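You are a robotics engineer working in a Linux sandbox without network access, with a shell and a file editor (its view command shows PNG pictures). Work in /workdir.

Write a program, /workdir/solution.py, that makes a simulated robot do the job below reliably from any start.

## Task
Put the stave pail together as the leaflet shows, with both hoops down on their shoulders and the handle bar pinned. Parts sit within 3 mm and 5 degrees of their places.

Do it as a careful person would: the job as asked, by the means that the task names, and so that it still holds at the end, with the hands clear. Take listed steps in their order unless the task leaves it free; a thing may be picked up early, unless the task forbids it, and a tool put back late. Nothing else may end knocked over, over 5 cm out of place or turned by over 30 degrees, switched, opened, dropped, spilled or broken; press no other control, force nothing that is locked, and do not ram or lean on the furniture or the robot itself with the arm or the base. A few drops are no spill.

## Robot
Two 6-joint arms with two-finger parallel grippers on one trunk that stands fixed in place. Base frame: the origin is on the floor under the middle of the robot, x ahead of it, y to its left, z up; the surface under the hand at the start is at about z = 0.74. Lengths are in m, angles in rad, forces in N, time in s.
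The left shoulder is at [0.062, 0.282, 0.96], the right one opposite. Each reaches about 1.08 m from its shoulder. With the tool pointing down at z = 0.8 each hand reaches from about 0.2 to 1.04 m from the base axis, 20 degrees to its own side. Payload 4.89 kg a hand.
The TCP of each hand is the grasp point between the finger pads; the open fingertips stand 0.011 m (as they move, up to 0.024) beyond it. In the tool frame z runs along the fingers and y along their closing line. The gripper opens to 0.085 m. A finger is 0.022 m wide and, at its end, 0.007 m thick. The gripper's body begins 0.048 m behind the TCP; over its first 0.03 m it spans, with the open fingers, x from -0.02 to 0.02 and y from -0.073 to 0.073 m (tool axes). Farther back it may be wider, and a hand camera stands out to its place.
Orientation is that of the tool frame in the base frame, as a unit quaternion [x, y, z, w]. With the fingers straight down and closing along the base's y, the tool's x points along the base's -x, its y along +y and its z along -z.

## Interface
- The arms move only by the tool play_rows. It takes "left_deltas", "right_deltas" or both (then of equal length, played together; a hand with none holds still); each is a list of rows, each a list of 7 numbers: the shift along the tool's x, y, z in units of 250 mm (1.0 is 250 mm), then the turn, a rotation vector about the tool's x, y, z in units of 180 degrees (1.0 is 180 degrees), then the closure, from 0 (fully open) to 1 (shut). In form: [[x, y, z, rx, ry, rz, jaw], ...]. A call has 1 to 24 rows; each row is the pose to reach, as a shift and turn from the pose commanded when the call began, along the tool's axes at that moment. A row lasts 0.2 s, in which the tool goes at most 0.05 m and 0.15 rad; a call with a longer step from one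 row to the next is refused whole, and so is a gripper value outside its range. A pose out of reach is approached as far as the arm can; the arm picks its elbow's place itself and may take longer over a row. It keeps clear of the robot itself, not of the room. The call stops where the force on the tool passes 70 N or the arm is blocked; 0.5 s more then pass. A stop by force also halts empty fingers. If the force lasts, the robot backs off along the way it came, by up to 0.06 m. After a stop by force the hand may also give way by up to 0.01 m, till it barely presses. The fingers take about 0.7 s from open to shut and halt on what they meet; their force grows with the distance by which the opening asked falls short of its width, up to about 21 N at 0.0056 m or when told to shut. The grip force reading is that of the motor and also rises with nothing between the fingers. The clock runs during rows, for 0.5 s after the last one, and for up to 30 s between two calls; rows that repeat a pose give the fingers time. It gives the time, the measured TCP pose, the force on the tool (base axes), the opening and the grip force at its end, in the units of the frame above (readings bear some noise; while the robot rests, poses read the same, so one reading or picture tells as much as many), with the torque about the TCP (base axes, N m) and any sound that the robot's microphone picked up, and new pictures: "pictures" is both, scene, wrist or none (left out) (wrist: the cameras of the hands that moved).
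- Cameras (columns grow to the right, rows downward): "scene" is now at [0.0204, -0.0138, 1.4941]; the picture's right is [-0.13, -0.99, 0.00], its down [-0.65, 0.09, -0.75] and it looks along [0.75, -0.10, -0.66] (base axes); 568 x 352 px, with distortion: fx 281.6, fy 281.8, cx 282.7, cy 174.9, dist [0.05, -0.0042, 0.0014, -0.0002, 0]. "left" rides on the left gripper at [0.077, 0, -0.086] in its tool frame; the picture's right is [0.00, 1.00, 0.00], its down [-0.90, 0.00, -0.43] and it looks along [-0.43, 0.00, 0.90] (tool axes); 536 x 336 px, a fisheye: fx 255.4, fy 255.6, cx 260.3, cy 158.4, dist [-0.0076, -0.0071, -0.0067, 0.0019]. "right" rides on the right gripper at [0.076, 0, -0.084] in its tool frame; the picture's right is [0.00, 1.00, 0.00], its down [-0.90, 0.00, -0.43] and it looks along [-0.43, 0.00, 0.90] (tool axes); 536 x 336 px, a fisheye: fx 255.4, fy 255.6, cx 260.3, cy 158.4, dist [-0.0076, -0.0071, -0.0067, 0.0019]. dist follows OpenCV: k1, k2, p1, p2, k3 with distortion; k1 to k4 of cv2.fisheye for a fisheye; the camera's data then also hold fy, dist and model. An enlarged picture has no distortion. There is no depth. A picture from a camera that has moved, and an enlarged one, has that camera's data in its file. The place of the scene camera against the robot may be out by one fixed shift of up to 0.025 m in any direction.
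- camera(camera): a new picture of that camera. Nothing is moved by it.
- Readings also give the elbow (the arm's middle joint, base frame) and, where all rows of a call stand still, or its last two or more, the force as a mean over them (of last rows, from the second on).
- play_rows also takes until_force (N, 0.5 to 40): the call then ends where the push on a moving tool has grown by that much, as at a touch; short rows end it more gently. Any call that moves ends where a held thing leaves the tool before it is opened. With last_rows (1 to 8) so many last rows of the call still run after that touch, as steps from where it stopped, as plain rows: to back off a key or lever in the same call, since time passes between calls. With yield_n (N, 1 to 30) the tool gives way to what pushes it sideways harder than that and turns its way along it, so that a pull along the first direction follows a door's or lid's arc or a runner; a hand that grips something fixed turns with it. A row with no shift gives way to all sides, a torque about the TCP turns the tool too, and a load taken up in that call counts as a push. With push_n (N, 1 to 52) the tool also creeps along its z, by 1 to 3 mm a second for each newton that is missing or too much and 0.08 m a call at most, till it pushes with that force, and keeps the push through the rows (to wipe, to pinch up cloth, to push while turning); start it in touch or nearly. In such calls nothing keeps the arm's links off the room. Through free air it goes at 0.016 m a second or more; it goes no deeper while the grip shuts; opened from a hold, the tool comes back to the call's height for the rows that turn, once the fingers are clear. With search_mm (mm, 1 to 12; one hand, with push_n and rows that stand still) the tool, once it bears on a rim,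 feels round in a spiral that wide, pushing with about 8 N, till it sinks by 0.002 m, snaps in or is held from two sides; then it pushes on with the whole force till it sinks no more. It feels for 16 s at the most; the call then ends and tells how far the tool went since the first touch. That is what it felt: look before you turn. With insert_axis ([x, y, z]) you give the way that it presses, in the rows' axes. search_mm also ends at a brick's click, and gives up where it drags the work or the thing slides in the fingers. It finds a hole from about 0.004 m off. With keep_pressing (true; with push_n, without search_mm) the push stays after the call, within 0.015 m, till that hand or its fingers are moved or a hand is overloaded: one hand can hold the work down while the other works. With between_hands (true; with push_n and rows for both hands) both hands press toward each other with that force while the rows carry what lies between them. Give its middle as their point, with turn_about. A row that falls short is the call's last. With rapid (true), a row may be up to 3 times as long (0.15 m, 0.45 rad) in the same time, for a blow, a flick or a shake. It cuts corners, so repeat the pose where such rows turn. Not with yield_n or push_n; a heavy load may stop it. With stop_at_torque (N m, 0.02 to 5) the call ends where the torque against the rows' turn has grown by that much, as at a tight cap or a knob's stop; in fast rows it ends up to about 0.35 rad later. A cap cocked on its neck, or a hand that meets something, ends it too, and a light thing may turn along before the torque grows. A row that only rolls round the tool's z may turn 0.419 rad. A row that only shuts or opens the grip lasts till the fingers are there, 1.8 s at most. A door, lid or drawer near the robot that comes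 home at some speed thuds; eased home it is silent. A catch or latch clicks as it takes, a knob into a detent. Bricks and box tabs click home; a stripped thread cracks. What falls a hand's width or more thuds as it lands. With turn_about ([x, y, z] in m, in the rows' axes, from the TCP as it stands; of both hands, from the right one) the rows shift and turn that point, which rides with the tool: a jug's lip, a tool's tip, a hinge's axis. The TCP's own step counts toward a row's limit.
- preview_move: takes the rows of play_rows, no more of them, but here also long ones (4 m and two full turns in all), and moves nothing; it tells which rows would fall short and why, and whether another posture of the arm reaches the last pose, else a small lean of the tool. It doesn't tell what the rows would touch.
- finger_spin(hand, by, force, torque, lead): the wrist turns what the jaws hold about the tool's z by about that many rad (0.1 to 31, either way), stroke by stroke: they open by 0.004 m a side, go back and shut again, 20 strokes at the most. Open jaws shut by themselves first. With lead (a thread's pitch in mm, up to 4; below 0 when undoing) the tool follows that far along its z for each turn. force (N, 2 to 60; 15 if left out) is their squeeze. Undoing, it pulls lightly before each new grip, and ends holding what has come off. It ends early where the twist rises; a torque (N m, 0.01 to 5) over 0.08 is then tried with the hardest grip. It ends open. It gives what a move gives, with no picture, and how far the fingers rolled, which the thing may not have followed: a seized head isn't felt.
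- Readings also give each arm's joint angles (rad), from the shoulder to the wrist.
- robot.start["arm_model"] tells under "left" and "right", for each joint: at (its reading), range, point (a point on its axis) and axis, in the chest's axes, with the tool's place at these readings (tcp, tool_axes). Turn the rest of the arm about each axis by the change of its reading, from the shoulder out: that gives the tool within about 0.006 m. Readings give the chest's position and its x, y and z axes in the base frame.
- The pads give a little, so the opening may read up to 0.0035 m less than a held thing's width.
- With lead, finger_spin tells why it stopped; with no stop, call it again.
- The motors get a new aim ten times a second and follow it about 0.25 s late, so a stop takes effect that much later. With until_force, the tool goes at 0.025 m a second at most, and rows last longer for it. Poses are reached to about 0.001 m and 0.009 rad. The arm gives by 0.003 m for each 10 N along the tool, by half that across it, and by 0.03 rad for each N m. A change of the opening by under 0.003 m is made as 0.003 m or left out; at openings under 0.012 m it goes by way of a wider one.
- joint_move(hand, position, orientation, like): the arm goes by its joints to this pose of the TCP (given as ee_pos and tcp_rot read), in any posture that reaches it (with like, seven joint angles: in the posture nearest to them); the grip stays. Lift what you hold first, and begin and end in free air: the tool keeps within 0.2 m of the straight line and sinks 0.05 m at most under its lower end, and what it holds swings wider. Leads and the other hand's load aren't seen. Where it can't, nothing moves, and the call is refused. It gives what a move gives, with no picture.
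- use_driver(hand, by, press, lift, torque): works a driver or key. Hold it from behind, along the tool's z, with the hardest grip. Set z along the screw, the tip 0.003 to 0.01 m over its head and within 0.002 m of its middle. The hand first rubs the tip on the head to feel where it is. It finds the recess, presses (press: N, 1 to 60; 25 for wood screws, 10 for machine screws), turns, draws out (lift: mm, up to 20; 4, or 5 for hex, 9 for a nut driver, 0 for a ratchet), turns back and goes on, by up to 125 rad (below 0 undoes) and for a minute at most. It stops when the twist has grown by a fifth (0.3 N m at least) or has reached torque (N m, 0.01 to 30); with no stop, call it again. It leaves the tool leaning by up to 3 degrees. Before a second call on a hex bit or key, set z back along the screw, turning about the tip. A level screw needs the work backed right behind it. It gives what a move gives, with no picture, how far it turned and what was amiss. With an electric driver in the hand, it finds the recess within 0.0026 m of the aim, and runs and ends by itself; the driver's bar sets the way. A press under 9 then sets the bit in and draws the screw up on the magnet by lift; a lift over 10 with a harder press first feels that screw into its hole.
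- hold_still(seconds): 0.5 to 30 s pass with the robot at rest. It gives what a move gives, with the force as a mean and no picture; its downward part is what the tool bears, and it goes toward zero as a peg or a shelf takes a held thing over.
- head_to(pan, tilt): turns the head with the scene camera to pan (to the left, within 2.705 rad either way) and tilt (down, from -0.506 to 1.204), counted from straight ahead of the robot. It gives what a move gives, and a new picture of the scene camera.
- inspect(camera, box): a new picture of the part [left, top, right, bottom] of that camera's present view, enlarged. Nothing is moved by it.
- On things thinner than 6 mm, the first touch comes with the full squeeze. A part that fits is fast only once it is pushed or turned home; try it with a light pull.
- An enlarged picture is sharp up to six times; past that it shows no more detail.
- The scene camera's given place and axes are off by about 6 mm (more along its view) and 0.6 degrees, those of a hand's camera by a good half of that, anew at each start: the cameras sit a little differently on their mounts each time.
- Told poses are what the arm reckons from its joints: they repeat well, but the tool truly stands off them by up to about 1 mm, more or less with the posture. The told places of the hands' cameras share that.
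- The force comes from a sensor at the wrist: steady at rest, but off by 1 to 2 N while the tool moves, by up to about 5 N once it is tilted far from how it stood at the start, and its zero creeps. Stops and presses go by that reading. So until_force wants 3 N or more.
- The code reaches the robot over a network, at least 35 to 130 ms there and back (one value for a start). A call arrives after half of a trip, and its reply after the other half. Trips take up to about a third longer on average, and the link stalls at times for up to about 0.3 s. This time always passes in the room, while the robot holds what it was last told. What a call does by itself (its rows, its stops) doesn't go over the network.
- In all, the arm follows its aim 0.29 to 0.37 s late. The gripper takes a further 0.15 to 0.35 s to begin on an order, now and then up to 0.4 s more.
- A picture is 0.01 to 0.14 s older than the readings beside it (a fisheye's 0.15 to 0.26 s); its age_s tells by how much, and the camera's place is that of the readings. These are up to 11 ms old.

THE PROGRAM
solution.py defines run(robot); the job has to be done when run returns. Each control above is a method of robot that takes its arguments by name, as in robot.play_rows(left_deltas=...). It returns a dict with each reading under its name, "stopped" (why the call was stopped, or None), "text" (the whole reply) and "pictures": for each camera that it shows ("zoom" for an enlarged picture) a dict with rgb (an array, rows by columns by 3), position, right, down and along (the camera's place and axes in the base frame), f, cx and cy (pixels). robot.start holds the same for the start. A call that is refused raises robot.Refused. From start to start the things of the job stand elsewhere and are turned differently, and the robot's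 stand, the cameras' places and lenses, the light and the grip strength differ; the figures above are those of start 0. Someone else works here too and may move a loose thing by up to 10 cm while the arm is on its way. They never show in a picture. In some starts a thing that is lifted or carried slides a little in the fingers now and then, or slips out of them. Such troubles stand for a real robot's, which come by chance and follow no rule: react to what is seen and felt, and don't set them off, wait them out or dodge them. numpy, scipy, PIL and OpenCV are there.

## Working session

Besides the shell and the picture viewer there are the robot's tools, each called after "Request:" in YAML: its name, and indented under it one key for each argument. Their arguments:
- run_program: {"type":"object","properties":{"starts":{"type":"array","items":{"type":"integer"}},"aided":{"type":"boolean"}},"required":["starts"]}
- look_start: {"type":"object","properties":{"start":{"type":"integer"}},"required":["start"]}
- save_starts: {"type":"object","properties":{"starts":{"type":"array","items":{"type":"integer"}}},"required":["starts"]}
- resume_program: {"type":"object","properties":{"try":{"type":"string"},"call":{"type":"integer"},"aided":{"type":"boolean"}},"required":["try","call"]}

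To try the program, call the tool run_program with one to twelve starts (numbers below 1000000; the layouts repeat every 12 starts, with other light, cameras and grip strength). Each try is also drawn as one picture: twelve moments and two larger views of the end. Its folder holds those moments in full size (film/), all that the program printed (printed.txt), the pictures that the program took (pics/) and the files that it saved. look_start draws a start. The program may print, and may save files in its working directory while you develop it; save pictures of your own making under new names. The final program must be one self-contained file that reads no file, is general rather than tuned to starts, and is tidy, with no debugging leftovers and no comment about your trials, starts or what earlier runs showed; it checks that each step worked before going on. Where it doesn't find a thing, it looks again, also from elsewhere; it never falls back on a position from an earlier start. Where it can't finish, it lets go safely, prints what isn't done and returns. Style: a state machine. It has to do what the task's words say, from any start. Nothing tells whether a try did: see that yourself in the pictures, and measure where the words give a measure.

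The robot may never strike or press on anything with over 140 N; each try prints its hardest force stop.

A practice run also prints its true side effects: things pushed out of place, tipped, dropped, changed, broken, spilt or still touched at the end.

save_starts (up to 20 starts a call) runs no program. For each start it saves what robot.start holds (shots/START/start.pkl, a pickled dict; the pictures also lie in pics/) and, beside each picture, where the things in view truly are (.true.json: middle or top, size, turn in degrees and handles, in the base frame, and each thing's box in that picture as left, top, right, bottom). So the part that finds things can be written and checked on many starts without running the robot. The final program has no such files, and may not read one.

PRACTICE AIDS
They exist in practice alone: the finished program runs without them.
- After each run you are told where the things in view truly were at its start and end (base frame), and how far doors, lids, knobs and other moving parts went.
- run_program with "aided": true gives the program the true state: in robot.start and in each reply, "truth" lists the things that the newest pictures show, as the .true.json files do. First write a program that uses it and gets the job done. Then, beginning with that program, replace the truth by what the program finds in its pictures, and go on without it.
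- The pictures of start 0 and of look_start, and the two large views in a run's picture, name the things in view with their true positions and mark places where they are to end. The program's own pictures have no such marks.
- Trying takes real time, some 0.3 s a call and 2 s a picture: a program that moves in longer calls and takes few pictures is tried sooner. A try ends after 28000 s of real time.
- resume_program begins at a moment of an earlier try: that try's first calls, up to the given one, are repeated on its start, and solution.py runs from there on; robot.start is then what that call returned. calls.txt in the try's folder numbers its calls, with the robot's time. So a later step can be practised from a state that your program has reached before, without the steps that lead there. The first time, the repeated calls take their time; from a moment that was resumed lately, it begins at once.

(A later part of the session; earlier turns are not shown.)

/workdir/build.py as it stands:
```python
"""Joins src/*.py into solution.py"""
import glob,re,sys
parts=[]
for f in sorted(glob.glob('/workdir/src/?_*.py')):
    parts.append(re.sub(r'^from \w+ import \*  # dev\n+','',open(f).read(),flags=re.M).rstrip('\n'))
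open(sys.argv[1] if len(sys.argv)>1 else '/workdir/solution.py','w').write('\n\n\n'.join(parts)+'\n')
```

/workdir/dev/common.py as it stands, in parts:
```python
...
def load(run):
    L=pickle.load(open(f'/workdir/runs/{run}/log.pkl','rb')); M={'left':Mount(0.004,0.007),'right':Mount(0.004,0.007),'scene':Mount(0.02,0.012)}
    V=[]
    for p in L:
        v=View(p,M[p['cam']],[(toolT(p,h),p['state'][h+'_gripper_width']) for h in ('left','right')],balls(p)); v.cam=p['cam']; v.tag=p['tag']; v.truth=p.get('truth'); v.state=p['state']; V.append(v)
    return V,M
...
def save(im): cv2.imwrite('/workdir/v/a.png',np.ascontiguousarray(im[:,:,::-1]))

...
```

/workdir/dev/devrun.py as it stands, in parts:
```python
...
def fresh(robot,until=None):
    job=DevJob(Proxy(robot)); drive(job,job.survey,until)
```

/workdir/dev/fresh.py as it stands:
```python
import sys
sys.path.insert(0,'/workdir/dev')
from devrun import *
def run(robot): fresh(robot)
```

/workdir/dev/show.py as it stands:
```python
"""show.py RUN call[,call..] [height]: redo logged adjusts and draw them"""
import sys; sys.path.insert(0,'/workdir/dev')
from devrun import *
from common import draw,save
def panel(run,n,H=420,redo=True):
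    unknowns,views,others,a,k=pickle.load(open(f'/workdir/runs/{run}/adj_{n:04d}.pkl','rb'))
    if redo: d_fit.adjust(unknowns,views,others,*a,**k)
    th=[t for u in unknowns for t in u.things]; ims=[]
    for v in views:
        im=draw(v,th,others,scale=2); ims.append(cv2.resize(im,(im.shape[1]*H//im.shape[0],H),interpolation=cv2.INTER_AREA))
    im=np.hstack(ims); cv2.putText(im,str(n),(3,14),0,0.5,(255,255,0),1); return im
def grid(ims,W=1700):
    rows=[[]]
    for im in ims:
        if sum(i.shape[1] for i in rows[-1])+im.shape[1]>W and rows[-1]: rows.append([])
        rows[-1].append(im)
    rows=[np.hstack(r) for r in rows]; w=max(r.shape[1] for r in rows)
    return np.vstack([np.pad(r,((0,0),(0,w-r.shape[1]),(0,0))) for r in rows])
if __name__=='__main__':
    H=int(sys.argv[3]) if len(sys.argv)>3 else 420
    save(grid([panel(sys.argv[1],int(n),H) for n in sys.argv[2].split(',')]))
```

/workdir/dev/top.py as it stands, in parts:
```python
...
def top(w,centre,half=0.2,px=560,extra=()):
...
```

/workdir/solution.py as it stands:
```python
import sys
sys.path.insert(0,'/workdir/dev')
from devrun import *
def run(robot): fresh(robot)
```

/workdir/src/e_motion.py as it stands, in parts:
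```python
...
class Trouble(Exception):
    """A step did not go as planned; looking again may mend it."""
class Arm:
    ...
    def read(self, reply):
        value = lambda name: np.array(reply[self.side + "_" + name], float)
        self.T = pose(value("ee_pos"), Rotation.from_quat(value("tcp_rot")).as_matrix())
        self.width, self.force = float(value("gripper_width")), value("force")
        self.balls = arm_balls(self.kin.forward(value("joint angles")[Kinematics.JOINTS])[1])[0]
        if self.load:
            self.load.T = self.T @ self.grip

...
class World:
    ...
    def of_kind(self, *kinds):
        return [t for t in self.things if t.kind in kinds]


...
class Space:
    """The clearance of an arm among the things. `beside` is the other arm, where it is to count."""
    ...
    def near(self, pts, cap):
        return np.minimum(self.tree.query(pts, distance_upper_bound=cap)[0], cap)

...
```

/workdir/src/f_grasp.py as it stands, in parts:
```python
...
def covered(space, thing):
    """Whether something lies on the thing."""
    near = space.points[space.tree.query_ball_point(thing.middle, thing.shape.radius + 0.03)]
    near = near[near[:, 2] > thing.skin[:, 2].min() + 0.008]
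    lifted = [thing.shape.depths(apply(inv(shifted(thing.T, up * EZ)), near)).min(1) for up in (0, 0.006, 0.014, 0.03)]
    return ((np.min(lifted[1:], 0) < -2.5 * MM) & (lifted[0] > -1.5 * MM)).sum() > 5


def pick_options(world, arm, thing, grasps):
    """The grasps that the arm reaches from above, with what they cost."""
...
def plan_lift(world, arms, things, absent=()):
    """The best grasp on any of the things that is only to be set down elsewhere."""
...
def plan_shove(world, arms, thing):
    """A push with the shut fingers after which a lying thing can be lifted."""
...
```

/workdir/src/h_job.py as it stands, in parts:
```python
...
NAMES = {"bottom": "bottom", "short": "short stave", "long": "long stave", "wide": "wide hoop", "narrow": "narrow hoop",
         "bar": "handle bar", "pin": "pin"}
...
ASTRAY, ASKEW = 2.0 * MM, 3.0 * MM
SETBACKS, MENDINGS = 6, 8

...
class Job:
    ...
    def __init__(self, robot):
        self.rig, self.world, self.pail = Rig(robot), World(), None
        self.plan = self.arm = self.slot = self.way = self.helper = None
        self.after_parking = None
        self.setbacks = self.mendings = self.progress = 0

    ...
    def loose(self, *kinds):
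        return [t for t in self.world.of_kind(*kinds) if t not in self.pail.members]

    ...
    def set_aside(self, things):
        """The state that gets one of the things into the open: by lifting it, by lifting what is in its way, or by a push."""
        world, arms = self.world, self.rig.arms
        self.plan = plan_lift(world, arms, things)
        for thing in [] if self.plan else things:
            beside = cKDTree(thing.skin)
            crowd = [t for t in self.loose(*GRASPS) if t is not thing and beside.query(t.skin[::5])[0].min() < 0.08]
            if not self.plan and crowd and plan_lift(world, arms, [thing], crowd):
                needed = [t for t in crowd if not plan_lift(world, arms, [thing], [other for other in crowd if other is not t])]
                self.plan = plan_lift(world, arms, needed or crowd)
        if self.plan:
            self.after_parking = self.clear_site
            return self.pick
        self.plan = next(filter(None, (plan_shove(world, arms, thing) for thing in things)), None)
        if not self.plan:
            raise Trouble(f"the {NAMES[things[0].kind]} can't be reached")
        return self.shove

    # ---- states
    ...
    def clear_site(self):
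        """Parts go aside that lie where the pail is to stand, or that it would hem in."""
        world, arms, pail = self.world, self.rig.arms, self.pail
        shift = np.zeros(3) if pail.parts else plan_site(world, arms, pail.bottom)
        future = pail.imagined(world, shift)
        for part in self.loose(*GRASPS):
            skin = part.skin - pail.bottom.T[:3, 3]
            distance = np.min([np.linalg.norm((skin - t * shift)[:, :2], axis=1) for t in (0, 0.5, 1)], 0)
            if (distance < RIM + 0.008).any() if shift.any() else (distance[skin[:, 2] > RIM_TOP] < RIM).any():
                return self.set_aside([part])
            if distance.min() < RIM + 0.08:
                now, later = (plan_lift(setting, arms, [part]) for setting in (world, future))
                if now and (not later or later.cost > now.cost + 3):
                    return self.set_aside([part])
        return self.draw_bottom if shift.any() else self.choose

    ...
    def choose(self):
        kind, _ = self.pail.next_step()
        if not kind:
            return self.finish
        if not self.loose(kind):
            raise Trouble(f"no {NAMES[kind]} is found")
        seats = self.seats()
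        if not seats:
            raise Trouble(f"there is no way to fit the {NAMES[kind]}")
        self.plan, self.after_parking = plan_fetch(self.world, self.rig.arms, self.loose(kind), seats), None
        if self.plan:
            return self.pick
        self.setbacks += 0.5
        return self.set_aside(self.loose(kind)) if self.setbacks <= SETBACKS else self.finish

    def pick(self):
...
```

View /workdir/v/a.png

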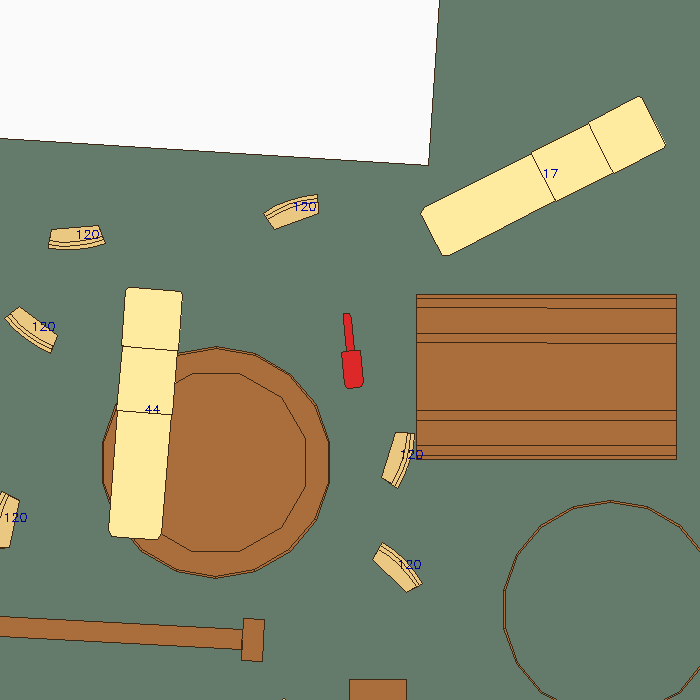

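```bash
cd /workdir; python - <<'E'
p='src/h_job.py'; s=open(p).read()
a=s.index("        for part in self.loose(*GRASPS):\n            skin"); b=s.index("        return self.draw_bottom if shift.any()")
s=s[:a]+'''        parts = self.loose(*GRASPS)
        for part in parts:
            skin = part.skin - pail.bottom.T[:3, 3]
            distance = np.min([np.linalg.norm((skin - t * shift)[:, :2], axis=1) for t in (0, 0.5, 1)], 0)
            in_the_way = (distance < RIM + 0.008).any() if shift.any() else (distance[skin[:, 2] > RIM_TOP] < RIM).any()
            if not in_the_way and distance.min() < RIM + 0.08:
                now, later = plan_lift(world, arms, [part], parts), plan_lift(future, arms, [part])
                in_the_way = now and (not later or later.cost > now.cost + 3)
            state = in_the_way and self.set_aside([part])
            if state:
                return state
'''+s[b:]
s=s.replace('''        self.plan = next(filter(None, (plan_shove(world, arms, thing) for thing in things)), None)
        if not self.plan:
            raise Trouble(f"the {NAMES[things[0].kind]} can't be reached")
        return self.shove
''','''        self.plan = next(filter(None, (plan_shove(world, arms, thing) for thing in things)), None)
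        return self.plan and self.shove
''')
s=s.replace('''        self.setbacks += 0.5
        return self.set_aside(self.loose(kind)) if self.setbacks <= SETBACKS else self.finish
''','''        state = self.set_aside(self.loose(kind))
        if not state:
            raise Trouble(f"no {NAMES[kind]} can be reached")
        return state
''')
s=s.replace('''        world, arms = self.world, self.rig.arms
        self.plan = plan_lift(world, arms, things)
''','''        world, arms = self.world, self.rig.arms
        self.clearings += 1
        if self.clearings > CLEARINGS:
            return None
        self.plan = plan_lift(world, arms, things)
''')
s=s.replace("SETBACKS, MENDINGS = 6, 8","SETBACKS, MENDINGS, CLEARINGS = 6, 8, 16").replace("self.setbacks = self.mendings = self.progress = 0","self.setbacks = self.mendings = self.clearings = self.progress = 0")
open(p,'w').write(s)
E
cd dev;  OMP_NUM_THREADS=1 python dry.py 3
```

```text
3  Ll0.5/park Ls0.0/park Lp0.7/park Ll5.9/hand Rl8.0/hand Ls0.4 Rs0.5 Ls1.1 Ls1.1 Ls1.5 Rs0.4 Ls0.4 Ls1.4 Ls1.9 Ls6.5/hand Lw0.8 Rn0.8 Lb3.4 Lp1.0 cpu 41 motion 453
```

Request:
run_program:
  starts: [22,14,17,20]
  aided: true

```text
start 22: the program ran to its end; ended at 819 s after 571 calls; force stops 0; side effects: none; picture: runs/027_start22/film.png
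truly, at the start (base frame, m): pail bottom middle [0.689, 0.017, 0.754], turned -92.0 degrees; short stave middle [0.515, -0.171, 0.8], turned 173.0 degrees; short stave middle [0.846, -0.074, 0.8], turned 134.0 degrees; short stave middle [0.626, -0.144, 0.8], turned -139.0 degrees; long stave middle [0.891, -0.195, 0.755], turned -139.0 degrees; short stave middle [0.878, -0.003, 0.8], turned -44.0 degrees; short stave middle [0.831, -0.351, 0.8], turned -1.0 degrees; short stave middle [0.908, 0.351, 0.8], turned 24.0 degrees; short stave middle [0.858, 0.421, 0.8], turned 76.0 degrees; short stave middle [0.883, 0.294, 0.8], turned -20.0 degrees; long stave middle [0.874, 0.073, 0.829], turned 54.0 degrees; short stave middle [0.875, 0.186, 0.8], turned -102.0 degrees; short stave middle [0.813, 0.122, 0.8], turned 8.0 degrees; wide hoop middle [0.579, 0.304, 0.752], turned -4.0 degrees; narrow hoop middle [0.578, -0.296, 0.747], turned 176.0 degrees; handle bar middle [0.527, 0.04, 0.747], turned -112.0 degrees
truly, at the end (base frame, m): pail bottom middle [0.689, 0.017, 0.754], turned -92.0 degrees; short stave middle [0.728, 0.077, 0.814], turned 148.0 degrees; short stave middle [0.657, 0.081, 0.814], turned -152.0 degrees; short stave middle [0.753, 0.05, 0.814], turned 118.0 degrees; long stave middle [0.693, 0.088, 0.843], turned 178.0 degrees; short stave middle [0.618, 0.019, 0.814], turned -91.0 degrees; short stave middle [0.723, -0.047, 0.814], turned 27.0 degrees; short stave middle [0.761, 0.014, 0.814], turned 87.0 degrees; short stave middle [0.626, -0.017, 0.814], turned -62.0 degrees; short stave middle [0.651, -0.044, 0.814], turned -32.0 degrees; long stave middle [0.687, -0.055, 0.843], turned -2.0 degrees; short stave middle [0.628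, 0.055, 0.814], turned -121.0 degrees; short stave middle [0.751, -0.022, 0.814], turned 57.0 degrees; wide hoop middle [0.69, 0.017, 0.808], turned -51.0 degrees; narrow hoop middle [0.69, 0.017, 0.849], turned -95.0 degrees; handle bar middle [0.69, 0.01, 0.909], turned -92.0 degrees
set_stave: the stave stops short of the groove's floor
The pail is together.

start 14: the program ran to its end; ended at 652 s after 491 calls; force stops 0; side effects: none; picture: runs/027_start14/film.png
truly, at the start (base frame, m): pail bottom middle [0.681, 0.1, 0.754], turned 79.0 degrees; short stave middle [0.88, -0.048, 0.8], turned 72.0 degrees; short stave middle [0.668, -0.039, 0.8], turned 42.0 degrees; short stave middle [0.781, -0.312, 0.8], turned -37.0 degrees; long stave middle [0.77, -0.092, 0.838], turned -171.0 degrees; short stave middle [0.618, -0.125, 0.8], turned 30.0 degrees; short stave middle [0.591, -0.051, 0.8], turned 25.0 degrees; short stave middle [0.834, 0.007, 0.8], turned 7.0 degrees; short stave middle [0.845, 0.095, 0.8], turned -36.0 degrees; short stave middle [0.882, 0.305, 0.8], turned 38.0 degrees; long stave middle [0.891, 0.396, 0.746], turned -23.0 degrees; short stave middle [0.873, 0.458, 0.8], turned -50.0 degrees; short stave middle [0.82, 0.294, 0.809], turned -85.0 degrees; wide hoop middle [0.58, 0.383, 0.752], turned -59.0 degrees; narrow hoop middle [0.588, -0.267, 0.747], turned 167.0 degrees; handle bar middle [0.531, 0.149, 0.747], turned -89.0 degrees
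truly, at the end (base frame, m): pail bottom middle [0.681, 0.1, 0.754], turned 79.0 degrees; short stave middle [0.627, 0.147, 0.814], turned -130.0 degrees; short stave middle [0.611, 0.113, 0.814], turned -101.0 degrees; short stave middle [0.657, 0.167, 0.814], turned -161.0 degrees; long stave middle [0.695, 0.171, 0.843], turned 169.0 degrees; short stave middle [0.736, 0.053, 0.814], turned 48.0 degrees; short stave middle [0.749, 0.123, 0.814], turned 109.0 degrees; short stave middle [0.752, 0.086, 0.814], turned 78.0 degrees; short stave middle [0.635, 0.046, 0.814], turned -41.0 degrees; short stave middle [0.705, 0.032, 0.814], turned 18.0 degrees; long stave middle [0.668, 0.028, 0.843], turned -11.0 degrees; short stave middle [0.614, 0.076, 0.814], turned -71.0 degrees; short stave middle [0.729, 0.154, 0.814], turned 139.0 degrees; wide hoop middle [0.682, 0.1, 0.808], turned -116.0 degrees; narrow hoop middle [0.681, 0.1, 0.85], turned -173.0 degrees; handle bar middle [0.68, 0.094, 0.909], turned -101.0 degrees
The pail is together.

start 17: the program ran to its end; ended at 1353 s after 865 calls; force stops 0; side effects: none; picture: runs/027_start17/film.png
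truly, at the start (base frame, m): pail bottom middle [0.707, 0.025, 0.754], turned -5.0 degrees; short stave middle [0.741, -0.097, 0.8], turned 3.0 degrees; short stave middle [0.602, -0.382, 0.8], turned 178.0 degrees; short stave middle [0.837, -0.163, 0.8], turned -108.0 degrees; long stave middle [0.58, -0.095, 0.747], turned 55.0 degrees; short stave middle [0.722, -0.154, 0.809], turned 115.0 degrees; short stave middle [0.848, -0.256, 0.8], turned -167.0 degrees; short stave middle [0.563, -0.017, 0.8], turned -124.0 degrees; short stave middle [0.803, 0.201, 0.8], turned -26.0 degrees; short stave middle [0.917, 0.31, 0.8], turned -141.0 degrees; long stave middle [0.582, 0.274, 0.748], turned 153.0 degrees; short stave middle [0.805, 0.28, 0.8], turned 162.0 degrees; short stave middle [0.623, 0.444, 0.8], turned 77.0 degrees; wide hoop middle [0.477, 0.329, 0.752], turned -81.0 degrees; narrow hoop middle [0.512, -0.233, 0.747], turned -86.0 degrees; handle bar middle [0.485, 0.06, 0.747], turned -90.0 degrees
truly, at the end (base frame, m): pail bottom middle [0.707, 0.025, 0.754], turned -5.0 degrees; short stave middle [0.738, -0.04, 0.814], turned 24.0 degrees; short stave middle [0.676, 0.09, 0.814], turned -154.0 degrees; short stave middle [0.635, 0.031, 0.814], turned -95.0 degrees; long stave middle [0.702, -0.048, 0.843], turned -5.0 degrees; short stave middle [0.772, 0.055, 0.814], turned 115.0 degrees; short stave middle [0.648, 0.066, 0.814], turned -125.0 degrees; short stave middle [0.667, -0.034, 0.814], turned -35.0 degrees; short stave middle [0.779, 0.019, 0.814], turned 84.0 degrees; short stave middle [0.642, -0.005, 0.814], turned -65.0 degrees; long stave middle [0.713, 0.097, 0.843], turned 176.0 degrees; short stave middle [0.748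, 0.084, 0.814], turned 145.0 degrees; short stave middle [0.766, -0.016, 0.814], turned 55.0 degrees; wide hoop middle [0.707, 0.024, 0.808], turned -143.0 degrees; narrow hoop middle [0.707, 0.024, 0.85], turned -90.0 degrees; handle bar middle [0.707, 0.019, 0.91], turned -94.0 degrees
choose: no pin can be reached
choose: no pin can be reached
choose: no pin can be reached
choose: no pin can be reached
choose: no pin can be reached
choose: no pin can be reached
choose: no pin can be reached
Not done. Not fitted: pin. Askew: none.

start 20: the program ran to its end; ended at 1686 s after 1066 calls; force stops 0; side effects: none; picture: runs/027_start20/film.png
truly, at the start (base frame, m): pail bottom middle [0.674, 0.075, 0.754], turned -87.0 degrees; short stave middle [0.78, -0.002, 0.748], turned 5.0 degrees; short stave middle [0.85, 0.005, 0.8], turned -142.0 degrees; short stave middle [0.768, -0.117, 0.809], turned 27.0 degrees; long stave middle [0.89, -0.144, 0.829], turned 15.0 degrees; short stave middle [0.927, -0.23, 0.8], turned -105.0 degrees; short stave middle [0.652, -0.084, 0.8], turned -107.0 degrees; short stave middle [0.87, 0.18, 0.8], turned -74.0 degrees; short stave middle [0.814, 0.092, 0.8], turned -11.0 degrees; short stave middle [0.887, 0.309, 0.8], turned -83.0 degrees; long stave middle [0.775, 0.509, 0.746], turned 114.0 degrees; short stave middle [0.844, 0.462, 0.8], turned 49.0 degrees; short stave middle [0.636, 0.23, 0.8], turned 150.0 degrees; wide hoop middle [0.59, 0.41, 0.752], turned -145.0 degrees; narrow hoop middle [0.586, -0.306, 0.747], turned -30.0 degrees; handle bar middle [0.538, 0.171, 0.747], turned 84.0 degrees
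truly, at the end (base frame, m): pail bottom middle [0.674, 0.075, 0.754], turned -87.0 degrees; short stave middle [0.615, 0.035, 0.814], turned -56.0 degrees; short stave middle [0.633, 0.135, 0.814], turned -145.0 degrees; short stave middle [0.714, 0.016, 0.814], turned 33.0 degrees; long stave middle [0.679, 0.003, 0.843], turned 3.0 degrees; short stave middle [0.603, 0.07, 0.814], turned -86.0 degrees; short stave middle [0.609, 0.107, 0.814], turned -115.0 degrees; short stave middle [0.642, 0.011, 0.814], turned -27.0 degrees; short stave middle [0.738, 0.043, 0.814], turned 63.0 degrees; short stave middle [0.745, 0.08, 0.814], turned 93.0 degrees; long stave middle [0.669, 0.147, 0.843], turned -176.0 degrees; short stave middle [0.734, 0.115, 0.814], turned 124.0 degrees; short stave middle [0.706, 0.14, 0.814], turned 154.0 degrees; wide hoop middle [0.675, 0.075, 0.808], turned 157.0 degrees; narrow hoop middle [0.674, 0.075, 0.849], turned 110.0 degrees; handle bar middle [0.675, 0.073, 0.909], turned -86.0 degrees
lay_hoop: the hoop meets the long staves
set_pin: the pin stops short
set_pin: the pin stops short
choose: no pin can be reached
set_pin: the pin stops short
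choose: no pin can be reached
choose: no pin can be reached
set_pin: the pin stops short
Not done. Not fitted: pin. Askew: none.
```

```bash
cd /workdir
dev/sm 027 14; grep -h "found" runs/027_start*/log.txt | head -4 | cut -c1-420
```

```text
== 027_start14 87 states; last: END 651.8
   OFF [('short', [0.752, 0.087, 0.814], 0, 3)]
== 027_start17 108 states; last: END 1352.8
   OFF [('short', [0.778, 0.02, 0.814], 0, 3)]
   OFF [('short', [0.737, -0.04, 0.814], 0, 3)]
!! TROUBLE [475] choose: no pin can be reached [38.7, 47.5]
!! TROUBLE [540] choose: no pin can be reached [84.7, 85.1]
!! TROUBLE [605] choose: no pin can be reached [84.7, 85.1]
!! TROUBLE [668] choose: no pin can be reached [84.7, 85.1]
!! TROUBLE [733] choose: no pin can be reached [84.7, 85.1]
!! TROUBLE [798] choose: no pin can be reached [84.7, 85.1]
!! TROUBLE [863] choose: no pin can be reached [84.7, 85.1]
== 027_start20 131 states; last: END 1686.1
!! TROUBLE [412] lay_hoop: the hoop meets the long staves [40.0, 3.1]
   OFF [('bar', [0.675, 0.073, 0.909], 0, 6)]
!! TROUBLE [572] set_pin: the pin stops short [38.7, 13.5]
   OFF [('bar', [0.675, 0.073, 0.91], 1, 6)]
   OFF [('bar', [0.675, 0.073, 0.909], 0, 6)]
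!! TROUBLE [669] set_pin: the pin stops short [85.3, 13.5]
   OFF [('bar', [0.675, 0.073, 0.91], 1, 6)]
   OFF [('bar', [0.675, 0.073, 0.909], 0, 6)]
!! TROUBLE [744] choose: no pin can be reached [85.3, 85.3]
   OFF [('bar', [0.675, 0.073, 0.909], 0, 6)]
   OFF [('bar', [0.675, 0.073, 0.909], 0, 6)]
!! TROUBLE [830] set_pin: the pin stops short [85.3, 13.5]
   OFF [('bar', [0.674, 0.073, 0.91], 0, 6)]
   OFF [('bar', [0.675, 0.073, 0.909], 0, 6)]
== 027_start22 93 states; last: END 819.2
!! TROUBLE [120] set_stave: the stave stops short of the groove's floor [10.5, 50.8]
   OFF [('long', [0.699, 0.089, 0.857], 3, 7)]
   found {'bottom': [0.77], 'wide': [0.78], 'narrow': [0.61], 'short': [0.87, 0.87, 0.83, 0.85, 0.85, 0.62, 0.91, 0.82, 0.83, 0.82], 'long': [0.84, 0.85], 'bar': [0.87], 'pin': [0.83], 'rack': [0.67, 0.78], 'block': [0.8], 'leaflet': [0.23]} 1967 [] [-5.2 11.   1.3  5.3 -3.2  0.4]
   found {'bottom': [0.66], 'wide': [0.6], 'narrow': [0.74], 'short': [0.81, 0.74, 0.83, 0.85, 0.81, 0.87, 0.78, 0.83, 0.79, 0.72], 'long': [0.88, 0.8], 'bar': [0.0], 'pin': [0.0], 'rack': [0.66, 0.73], 'block': [0.0], 'leaflet': [0.31]} 1887 [] [10.9 10.9  6.   1.6  4.2  4.8]
   found {'bottom': [0.83], 'wide': [0.67], 'narrow': [0.67], 'short': [0.43, 0.28, 0.83, 0.29, 0.53, 0.59, 0.78, 0.55, 0.64, 0.24], 'long': [0.74, 0.81], 'bar': [0.81], 'pin': [0.0], 'rack': [0.73, 0.77], 'block': [0.0], 'leaflet': [0.24]} 1886 [0, 6, 7, 8, 9, 10, 11, 1, 2, 3, 4, 5, 'wide', 'narrow', 'bar'] [12.1 18.7  3.8  9.3  3.4  4.8]
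   found {'bottom': [0.83], 'wide': [0.67], 'narrow': [0.66], 'short': [0.46, 0.29, 0.82, 0.22, 0.55, 0.58, 0.8, 0.54, 0.64, 0.24], 'long': [0.75, 0.8], 'bar': [0.82], 'pin': [0.0], 'rack': [0.73, 0.77], 'block': [0.0], 'leaflet': [0.25]} 1891 [0, 6, 7, 8, 9, 10, 11, 1, 2, 3, 4, 5, 'wide', 'narrow', 'bar'] [12.7 18.7  3.6  9.2  2.8  4.7]
```

View /workdir/runs/027_start14/film.png

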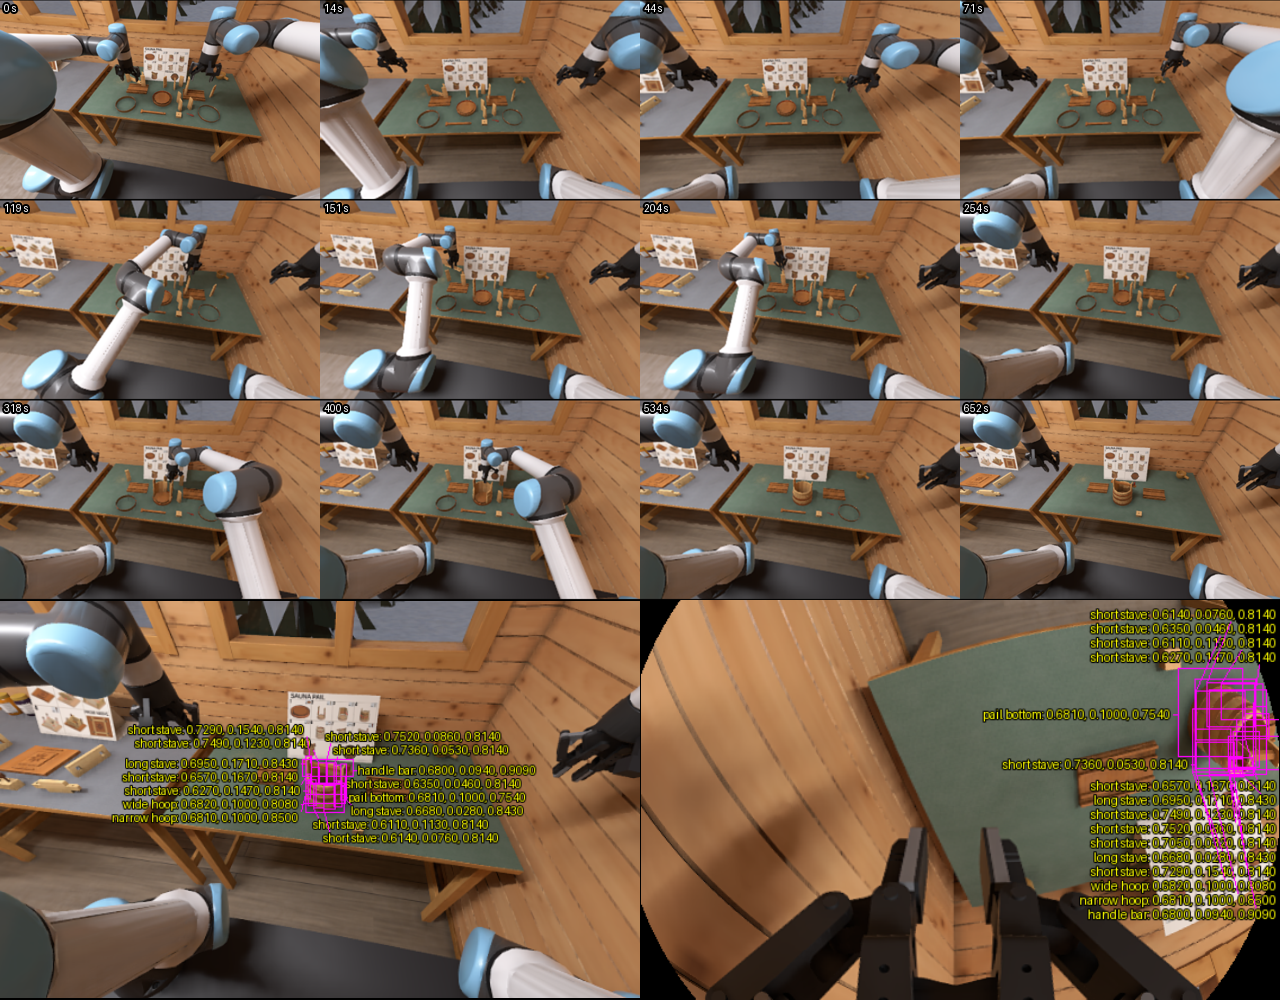

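```bash
cd /workdir; grep -v "^ *File" runs/027_start22/log.txt | sed -n '3,24p' | cut -c1-230; echo; grep -n "" runs/027_start20/log.txt | awk -F: '/\[39[0-9]\]|\[40[0-9]\]/ && !s {s=1} s' | head -62 | cut -d: -f2- | sed 's/the force on the tool changed by as much.*/touch/' | cut -c1-250
```

```text
[65] t=116 cpu=36 clear_site 
[65] t=116 cpu=37 choose 
[65] t=116 cpu=37 pick left long [0.874 0.074 0.829] final=True cost=1.9 along=[ 0.  0. -1.] closing=[-0. -1. -0.] z=165 open=30 park=False
   adj 70 3 views long [-0.8  0.2 -0.4  0.4 -2.7 -0.9] s=0.89 v=365
   adj 77 3 views long [-0.4 -0.   1.1  0.9  0.3 -6.2] s=0.90 v=291
[77] t=130 cpu=38 carry 
   adj 81 3 views long [-0.5  0.1 -0.6 -0.3  0.2  0.6] s=0.80 v=313 | bottom [  1.    0.3  -0.   -0.    0.  -17.1] s=0.72 v=612
[81] t=135 cpu=38 set_stave slot 6
[85] t=143 cpu=38 inspect 
   adj 88 3 views bottom [ 0.4  1.1 -0.  -0.   0.  -5.3] s=0.75 v=592
   adj 88 3 views long [-0.  -0.2  0.2  1.7 -1.1  0.5] s=0.79 v=351 | bottom [-0. -0. -0. -0.  0.  0.] s=0.77 v=586
   stray {6: 0.7} min score (0.79, 351, '6') {}
[88] t=143 cpu=38 choose 
[88] t=143 cpu=39 pick right long [ 0.892 -0.195  0.754] final=False cost=6.2 along=[ 0.    0.97 -0.26] closing=[-1. -0. -0.] z=106 open=58 park=False
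   adj 93 3 views long [-0.5 -0.2  0.2 -8.2  1.8 -1.1] s=0.87 v=384
   adj 100 3 views long [ 0.  -0.   0.2 -1.8  1.8 -0.9] s=0.90 v=216
[100] t=161 cpu=40 hand_over 
   adj 105 3 views long [ 0.1  0.  -0.2 -4.  -5.2 -0.9] s=0.86 v=218
   adj 114 3 views long [ -2.9  -0.3   3.6  -3.4  12.2 -16.1] s=0.80 v=298
[114] t=184 cpu=42 carry 
   adj 118 3 views long [-0.5 -0.  -0.6 -2.6 -1.5  4.7] s=0.79 v=279 | bottom [-0.4 -1.2 -0.  -0.   0.   2.9] s=0.78 v=576
[118] t=189 cpu=42 set_stave slot 0

[391] t=542 cpu=72 inspect 
   adj 394 3 views bottom [ 0.3  0.6 -0.  -0.   0.   3.9] s=0.48 v=216
   adj 394 3 views long [-0.1 -0.1 -0.1  0.8 -1.9 -1.7] s=0.57 v=123 | long [-0.3  0.1 -0.   1.5 -5.6  7. ] s=0.66 v=146 | short [-0.1 -0.   0.  -0.1 -0.8 -1. ] s=0.52 v=46
   stray {6: 0.6, 0: 0.8, 7: 0.6, 11: 1.2, 8: 1.3, 10: 1.3, 9: 1.3, 1: 0.6, 5: 0.3, 2: 0.6, 3: 0.5, 4: 0.2} min score (0.28, 47, '11') {'wide': 0.52}
   truth [('pail', [0.674, 0.075, 0.754], 0), ('long', [0.679, 0.004, 0.843], 0), ('long', [0.668, 0.147, 0.843], 0), ('wide', [0.675, 0.075, 0.808], 0)]
[394] t=542 cpu=74 choose 
[394] t=542 cpu=76 pick right narrow [ 0.587 -0.307  0.747] final=True cost=0.8 along=[-0.  0. -1.] closing=[0. 1. 0.] z=30 open=22 park=False
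   adj 399 3 views narrow [ 1.3  1.9 -0.6  9.4  5.7  0. ] s=0.73 v=289
   adj 406 3 views narrow [ 0.1  0.2 -0.1  2.7  3.2 -0.7] s=0.71 v=222
[406] t=560 cpu=77 carry 
   adj 410 3 views narrow [-0.3 -0.1  1.3 10.7 21.5  0. ] s=0.66 v=263 | bottom [ 0.3  0.8 -0.   0.  -0.   1.7] s=0.58 v=218
[410] t=565 cpu=78 lay_hoop 
   stop 412 stopped in row 8 (right hand): touch
!! TROUBLE [412] lay_hoop: the hoop meets the long staves [40.0, 3.1]
[412] t=569 cpu=78 recover 
[416] t=572 cpu=78 park 
   stop 420 stopped in row 7 (right hand): touch
[422] t=585 cpu=79 survey 
   found {'bottom': [0.73], 'wide': [0.52], 'narrow': [0.56], 'short': [0.62, 0.27, 0.66, 0.81, 0.51, 0.47, 0.43, 0.44, 0.56, 0.47], 'long': [0.74, 0.84], 'bar': [0.74], 'pin': [0.81], 'rack': [0.73, 0.65], 'block': [0.82], 'leaflet': [0.22]} 1914 [0
[486] t=702 cpu=110 clear_site 
[486] t=702 cpu=110 choose 
[486] t=702 cpu=112 pick right narrow [ 0.589 -0.386  0.747] final=True cost=0.8 along=[-0.  0. -1.] closing=[0.26 0.97 0.  ] z=30 open=22 park=False
   adj 490 2 views narrow [ 1.7  1.2 -1.8  2.6  4.7  0. ] s=0.77 v=225
   adj 496 2 views narrow [-0.   0.1 -0.7 -2.9 -2.8 -0.4] s=0.83 v=184
[496] t=716 cpu=112 carry 
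   adj 501 3 views narrow [ 0.2 -0.1  0.3  1.5  1.6  0.3] s=0.64 v=271 | bottom [ 0.2 -0.2 -0.   0.  -0.  -3. ] s=0.61 v=216
[501] t=723 cpu=113 lay_hoop 
   adj 506 3 views narrow [-0.5  0.   0.  -2.6  2.8 -0.9] s=0.64 v=238 | bottom [-0.1  0.7 -0.  -0.   0.  -0.9] s=0.60 v=182
[509] t=736 cpu=114 inspect 
   adj 512 3 views bottom [-0.3 -0.3  0.   0.   0.   2.7] s=0.48 v=212
   adj 512 3 views long [-0.1 -0.2  0.  -1.3  1.5 -1. ] s=0.67 v=195 | long [-0.1 -0.3 -0.  -1.3  0.1 -3.6] s=0.45 v=129 | short [-0.1 -0.1 -0.  -3.8 -0.8  2.1] s=0.52 v=43
   stray {0: 1.6, 6: 0.8, 7: 0.5, 8: 0.4, 9: 1.0, 10: 0.2, 11: 0.9, 1: 1.1, 2: 0.6, 3: 0.6, 4: 0.1, 5: 0.8} min score (0.33, 54, '8') {'wide': 0.68, 'narrow': 0.62}
   truth [('pail', [0.674, 0.075, 0.754], 0), ('long', [0.679, 0.004, 0.843], 0), ('long', [0.668, 0.147, 0.843], 0), ('wide', [0.675, 0.075, 0.808], 0), ('narr', [0.674, 0.075, 0.85], 0)]
[512] t=736 cpu=115 choose 
[512] t=736 cpu=116 pick left bar [0.538 0.171 0.747] final=True cost=2.0 along=[ 0.5   0.   -0.87] closing=[0. 1. 0.] z=21 open=50 park=False
   adj 517 3 views bar [-0.3  2.5 -0.7  1.6 -2.9 -0.9] s=0.72 v=276
   adj 524 3 views bar [-0.7  0.1  1.7  5.6 -0.5 -0.3] s=0.84 v=170
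[524] t=755 cpu=117 carry 
   adj 529 3 views bar [-0.4 -0.   0.2 -3.1  0.1 -1.4] s=0.72 v=191 | bottom [ 0.8 -0.5 -0.   0.   0.  -1.9] s=0.72 v=120
[529] t=765 cpu=118 thread_bar 
   adj 533 3 views bottom [ 0.2  0.3 -0.  -0.   0.   9.3] s=0.53 v=140
   adj 533 3 views long [-0.4  0.1 -0.1 -0.3  2.7 -1.7] s=0.74 v=179 | long [ 0.  -0.  -0.1  0.6  0.3 -2.4] s=0.66 v=63 | short [-0.  -0.  -0.1  1.9 -0.7 -0.5] s=0.31 v=34
   adj 541 3 views bar [ 1.9 -0.2 -1.2  5.2  2.6 -3.5] s=0.78 v=242 | long [ 0.2  0.1 -0.2  1.6  0.2  1.7] s=0.65 v=118 | bottom [ 0.2  0.1 -0.   0.  -0.   2.9] s=0.41 v=184
[548] t=796 cpu=119 inspect 
   adj 551 3 views bottom [ 0.  -0.4 -0.  -0.   0.  -0.4] s=0.50 v=180
   adj 551 3 views long [ 0.2 -0.1 -0.  -0.4  1.7 -6.4] s=0.74 v=181 | long [-0.  -0.1 -0.1 -1.1 -2.3 -5.5] s=0.63 v=95 | short [ 0.   0.  -0.  -1.4  0.1 -0.4] s=0.19 v=18
   stray {0: 1.2, 6: 0.6, 7: 1.0, 8: 1.8, 9: 0.7, 10: 0.4, 11: 0.3, 1: 0.7, 2: 0.6, 3: 0.8, 4: 0.8, 5: 0.6} min score (0.38, 68, '4') {'wide': 0.7, 'narrow': 0.64, 'bar': 0.61}
   OFF [('bar', [0.675, 0.073, 0.909], 0, 6)]
   truth [('pail', [0.674, 0.075, 0.754], 0), ('long', [0.679, 0.003, 0.843], 0), ('long', [0.67, 0.147, 0.843], 0), ('wide', [0.675, 0.076, 0.808], 0), ('narr', [0.675, 0.075, 0.85], 0), ('hand', [0.675, 0.073, 0.909], 0)]
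[551] t=796 cpu=121 choose 
[551] t=796 cpu=122 pick right pin [ 0.526 -0.139  0.747] final=True cost=1.0 along=[-0.91 -0.   -0.42] closing=[-0. -1. -0.] z=50 open=34 park=False
   adj 556 3 views pin [ 0.1  1.7  0.7 -3.2  0.7 -8.5] s=0.92 v=195
   adj 563 3 views pin [ 0.2  0.1  0.1 -0.6 13.7 -1.5] s=0.87 v=91
[563] t=814 cpu=122 carry 
   adj 567 3 views pin [-0.3 -0.2  0.3  4.4  7.1  0.4] s=0.85 v=123 | bottom [-0.3 -0.1 -0.  -0.   0.  -1.7] s=0.73 v=126
[567] t=820 cpu=123 set_pin slot pin
   adj 571 3 views pin [ 0.1 -0.1  0.1  4.6  5.6 -2.7] s=0.84 v=132 | bottom [-0.  -0.1 -0.  -0.   0.  -1.1] s=0.72 v=126
   stop 572 stopped in row 4 (right hand): touch
!! TROUBLE [572] set_pin: the pin stops short [38.7, 13.5]
   OFF [('bar', [0.675, 0.073, 0.91], 1, 6)]
[572] t=824 cpu=124 recover 
[576] t=826 cpu=124 park 
```

```bash
cd /workdir/dev; export OMP_NUM_THREADS=1; python - <<'E'
from show import *
ims=[panel('027_start22',118,330),panel('027_start20',410,330),panel('027_start20',541,330),panel('027_start20',551,330)]
save(grid(ims,1400))
E
grep -n "^11[5-9]\|^12[01]" ../runs/027_start22/calls.txt | cut -c1-300; grep "^54[2-8]" ../runs/027_start20/calls.txt | cut -c1-200
```

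```text
115:115 189.1 s play_rows
116:116 189.2 s inspect
117:117 189.2 s inspect
118:118 189.3 s inspect
119:119 190.6 s play_rows
120:120 192.4 s play_rows
121:121 194.8 s play_rows
542 780.8 s play_rows
543 786.3 s play_rows
544 789.9 s play_rows
545 791.5 s play_rows
546 793.0 s play_rows
547 794.6 s play_rows
548 796.1 s play_rows
```

View /workdir/v/a.png

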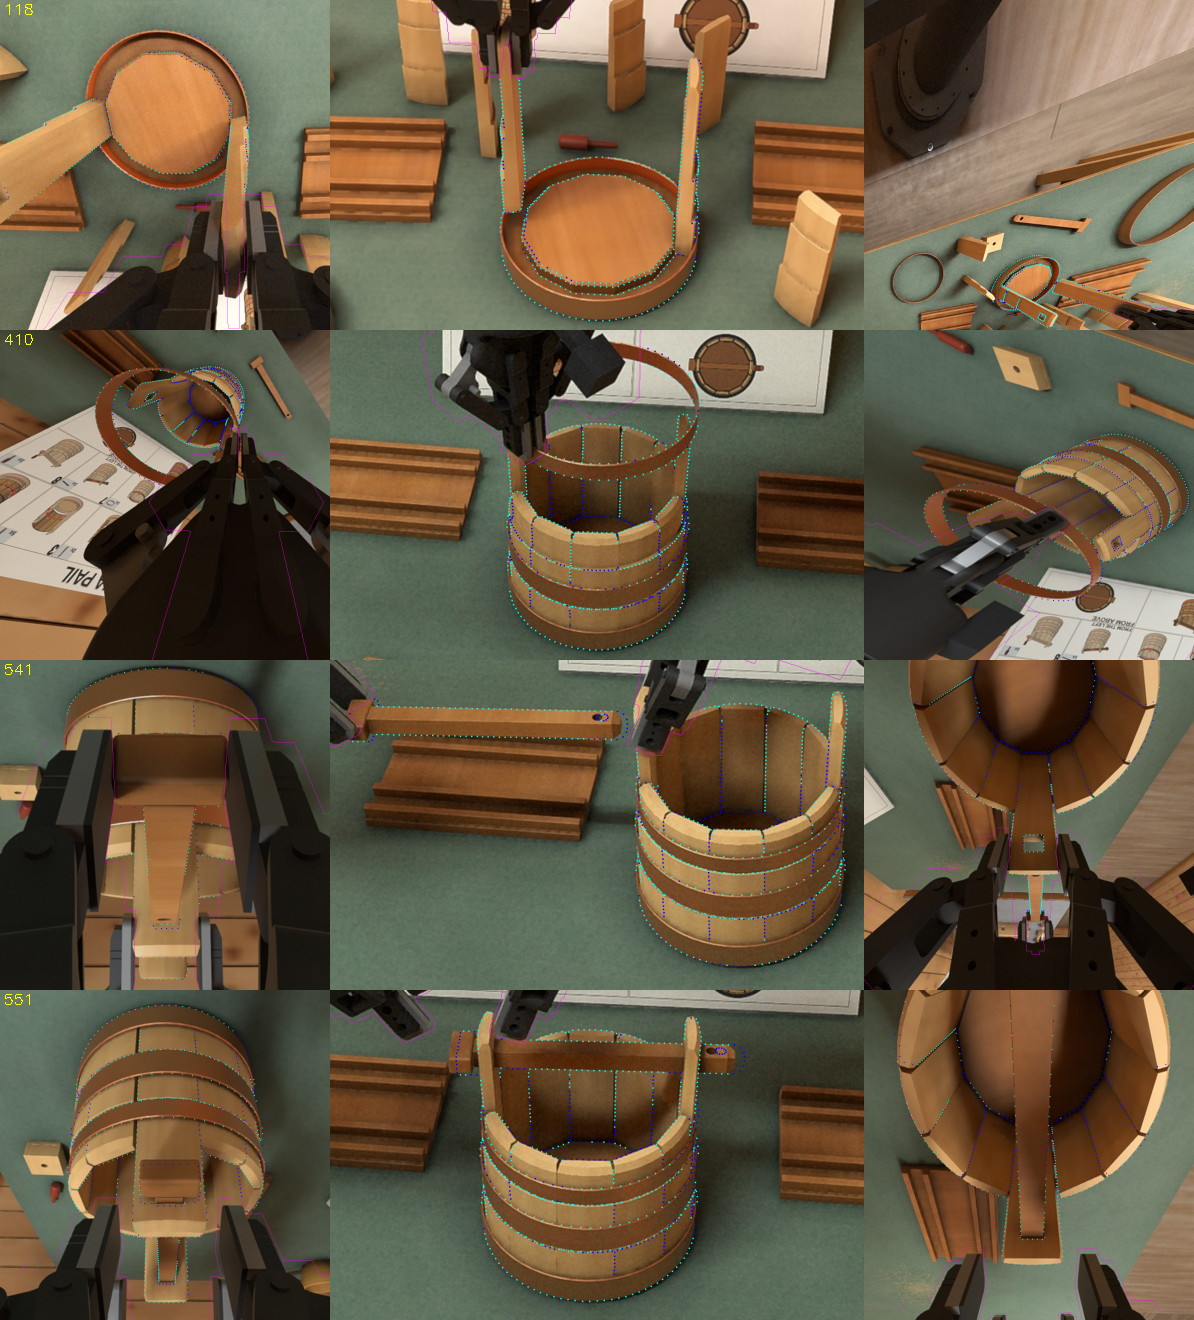

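```bash
cd /workdir/dev; export OMP_NUM_THREADS=1; cat > t22.py <<'E'
from show import *
from top import top
import h_job
ims=[]
for run,n in (('027_start17',475),('027_start20',744)):
    job,name=pickle.load(open(f'/workdir/runs/{run}/ck_{n:04d}.pkl','rb')); pin=job.world.of_kind('pin')[0]
    print(run,name,pin.T.round(3),pin.skin[:,2].min().round(4),len(pin.misses),job.clearings)
    sp=Space(job.world,[pin]); print('covered',covered(sp,pin),'near',sp.near(pin.skin,0.1).min(),[len(pick_options(job.world,a,pin,GRASPS['pin'])) for a in job.rig.arms], 'clutter',cKDTree(job.world.clutter).query(pin.middle))
    ims.append(top(job.world,pin.middle,0.2,420))
im=panel('027_start20',410,840); ims.append(cv2.resize(im[:,840:840+1360],None,fx=0.9,fy=0.9)[:420,:900])
save(grid(ims,1800))
E
python t22.py
```

```text
027_start17 survey [[-0.026 -0.639  0.769  0.423]
 [-0.084 -0.765 -0.638  0.17 ]
 [ 0.996 -0.081 -0.033  0.748]
 [ 0.     0.     0.     1.   ]] 0.7394 0 1
covered False near 0.1 [7, 10] clutter (0.789799964577914, 61)
027_start20 survey [[ 0.013 -0.088  0.996  0.563]
 [ 0.144 -0.986 -0.089 -0.203]
 [ 0.99   0.144 -0.     0.747]
 [ 0.     0.     0.     1.   ]] 0.7402 2 1
covered False near 0.09542941559447311 [4, 15] clutter (0.45473948021466204, 0)
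```

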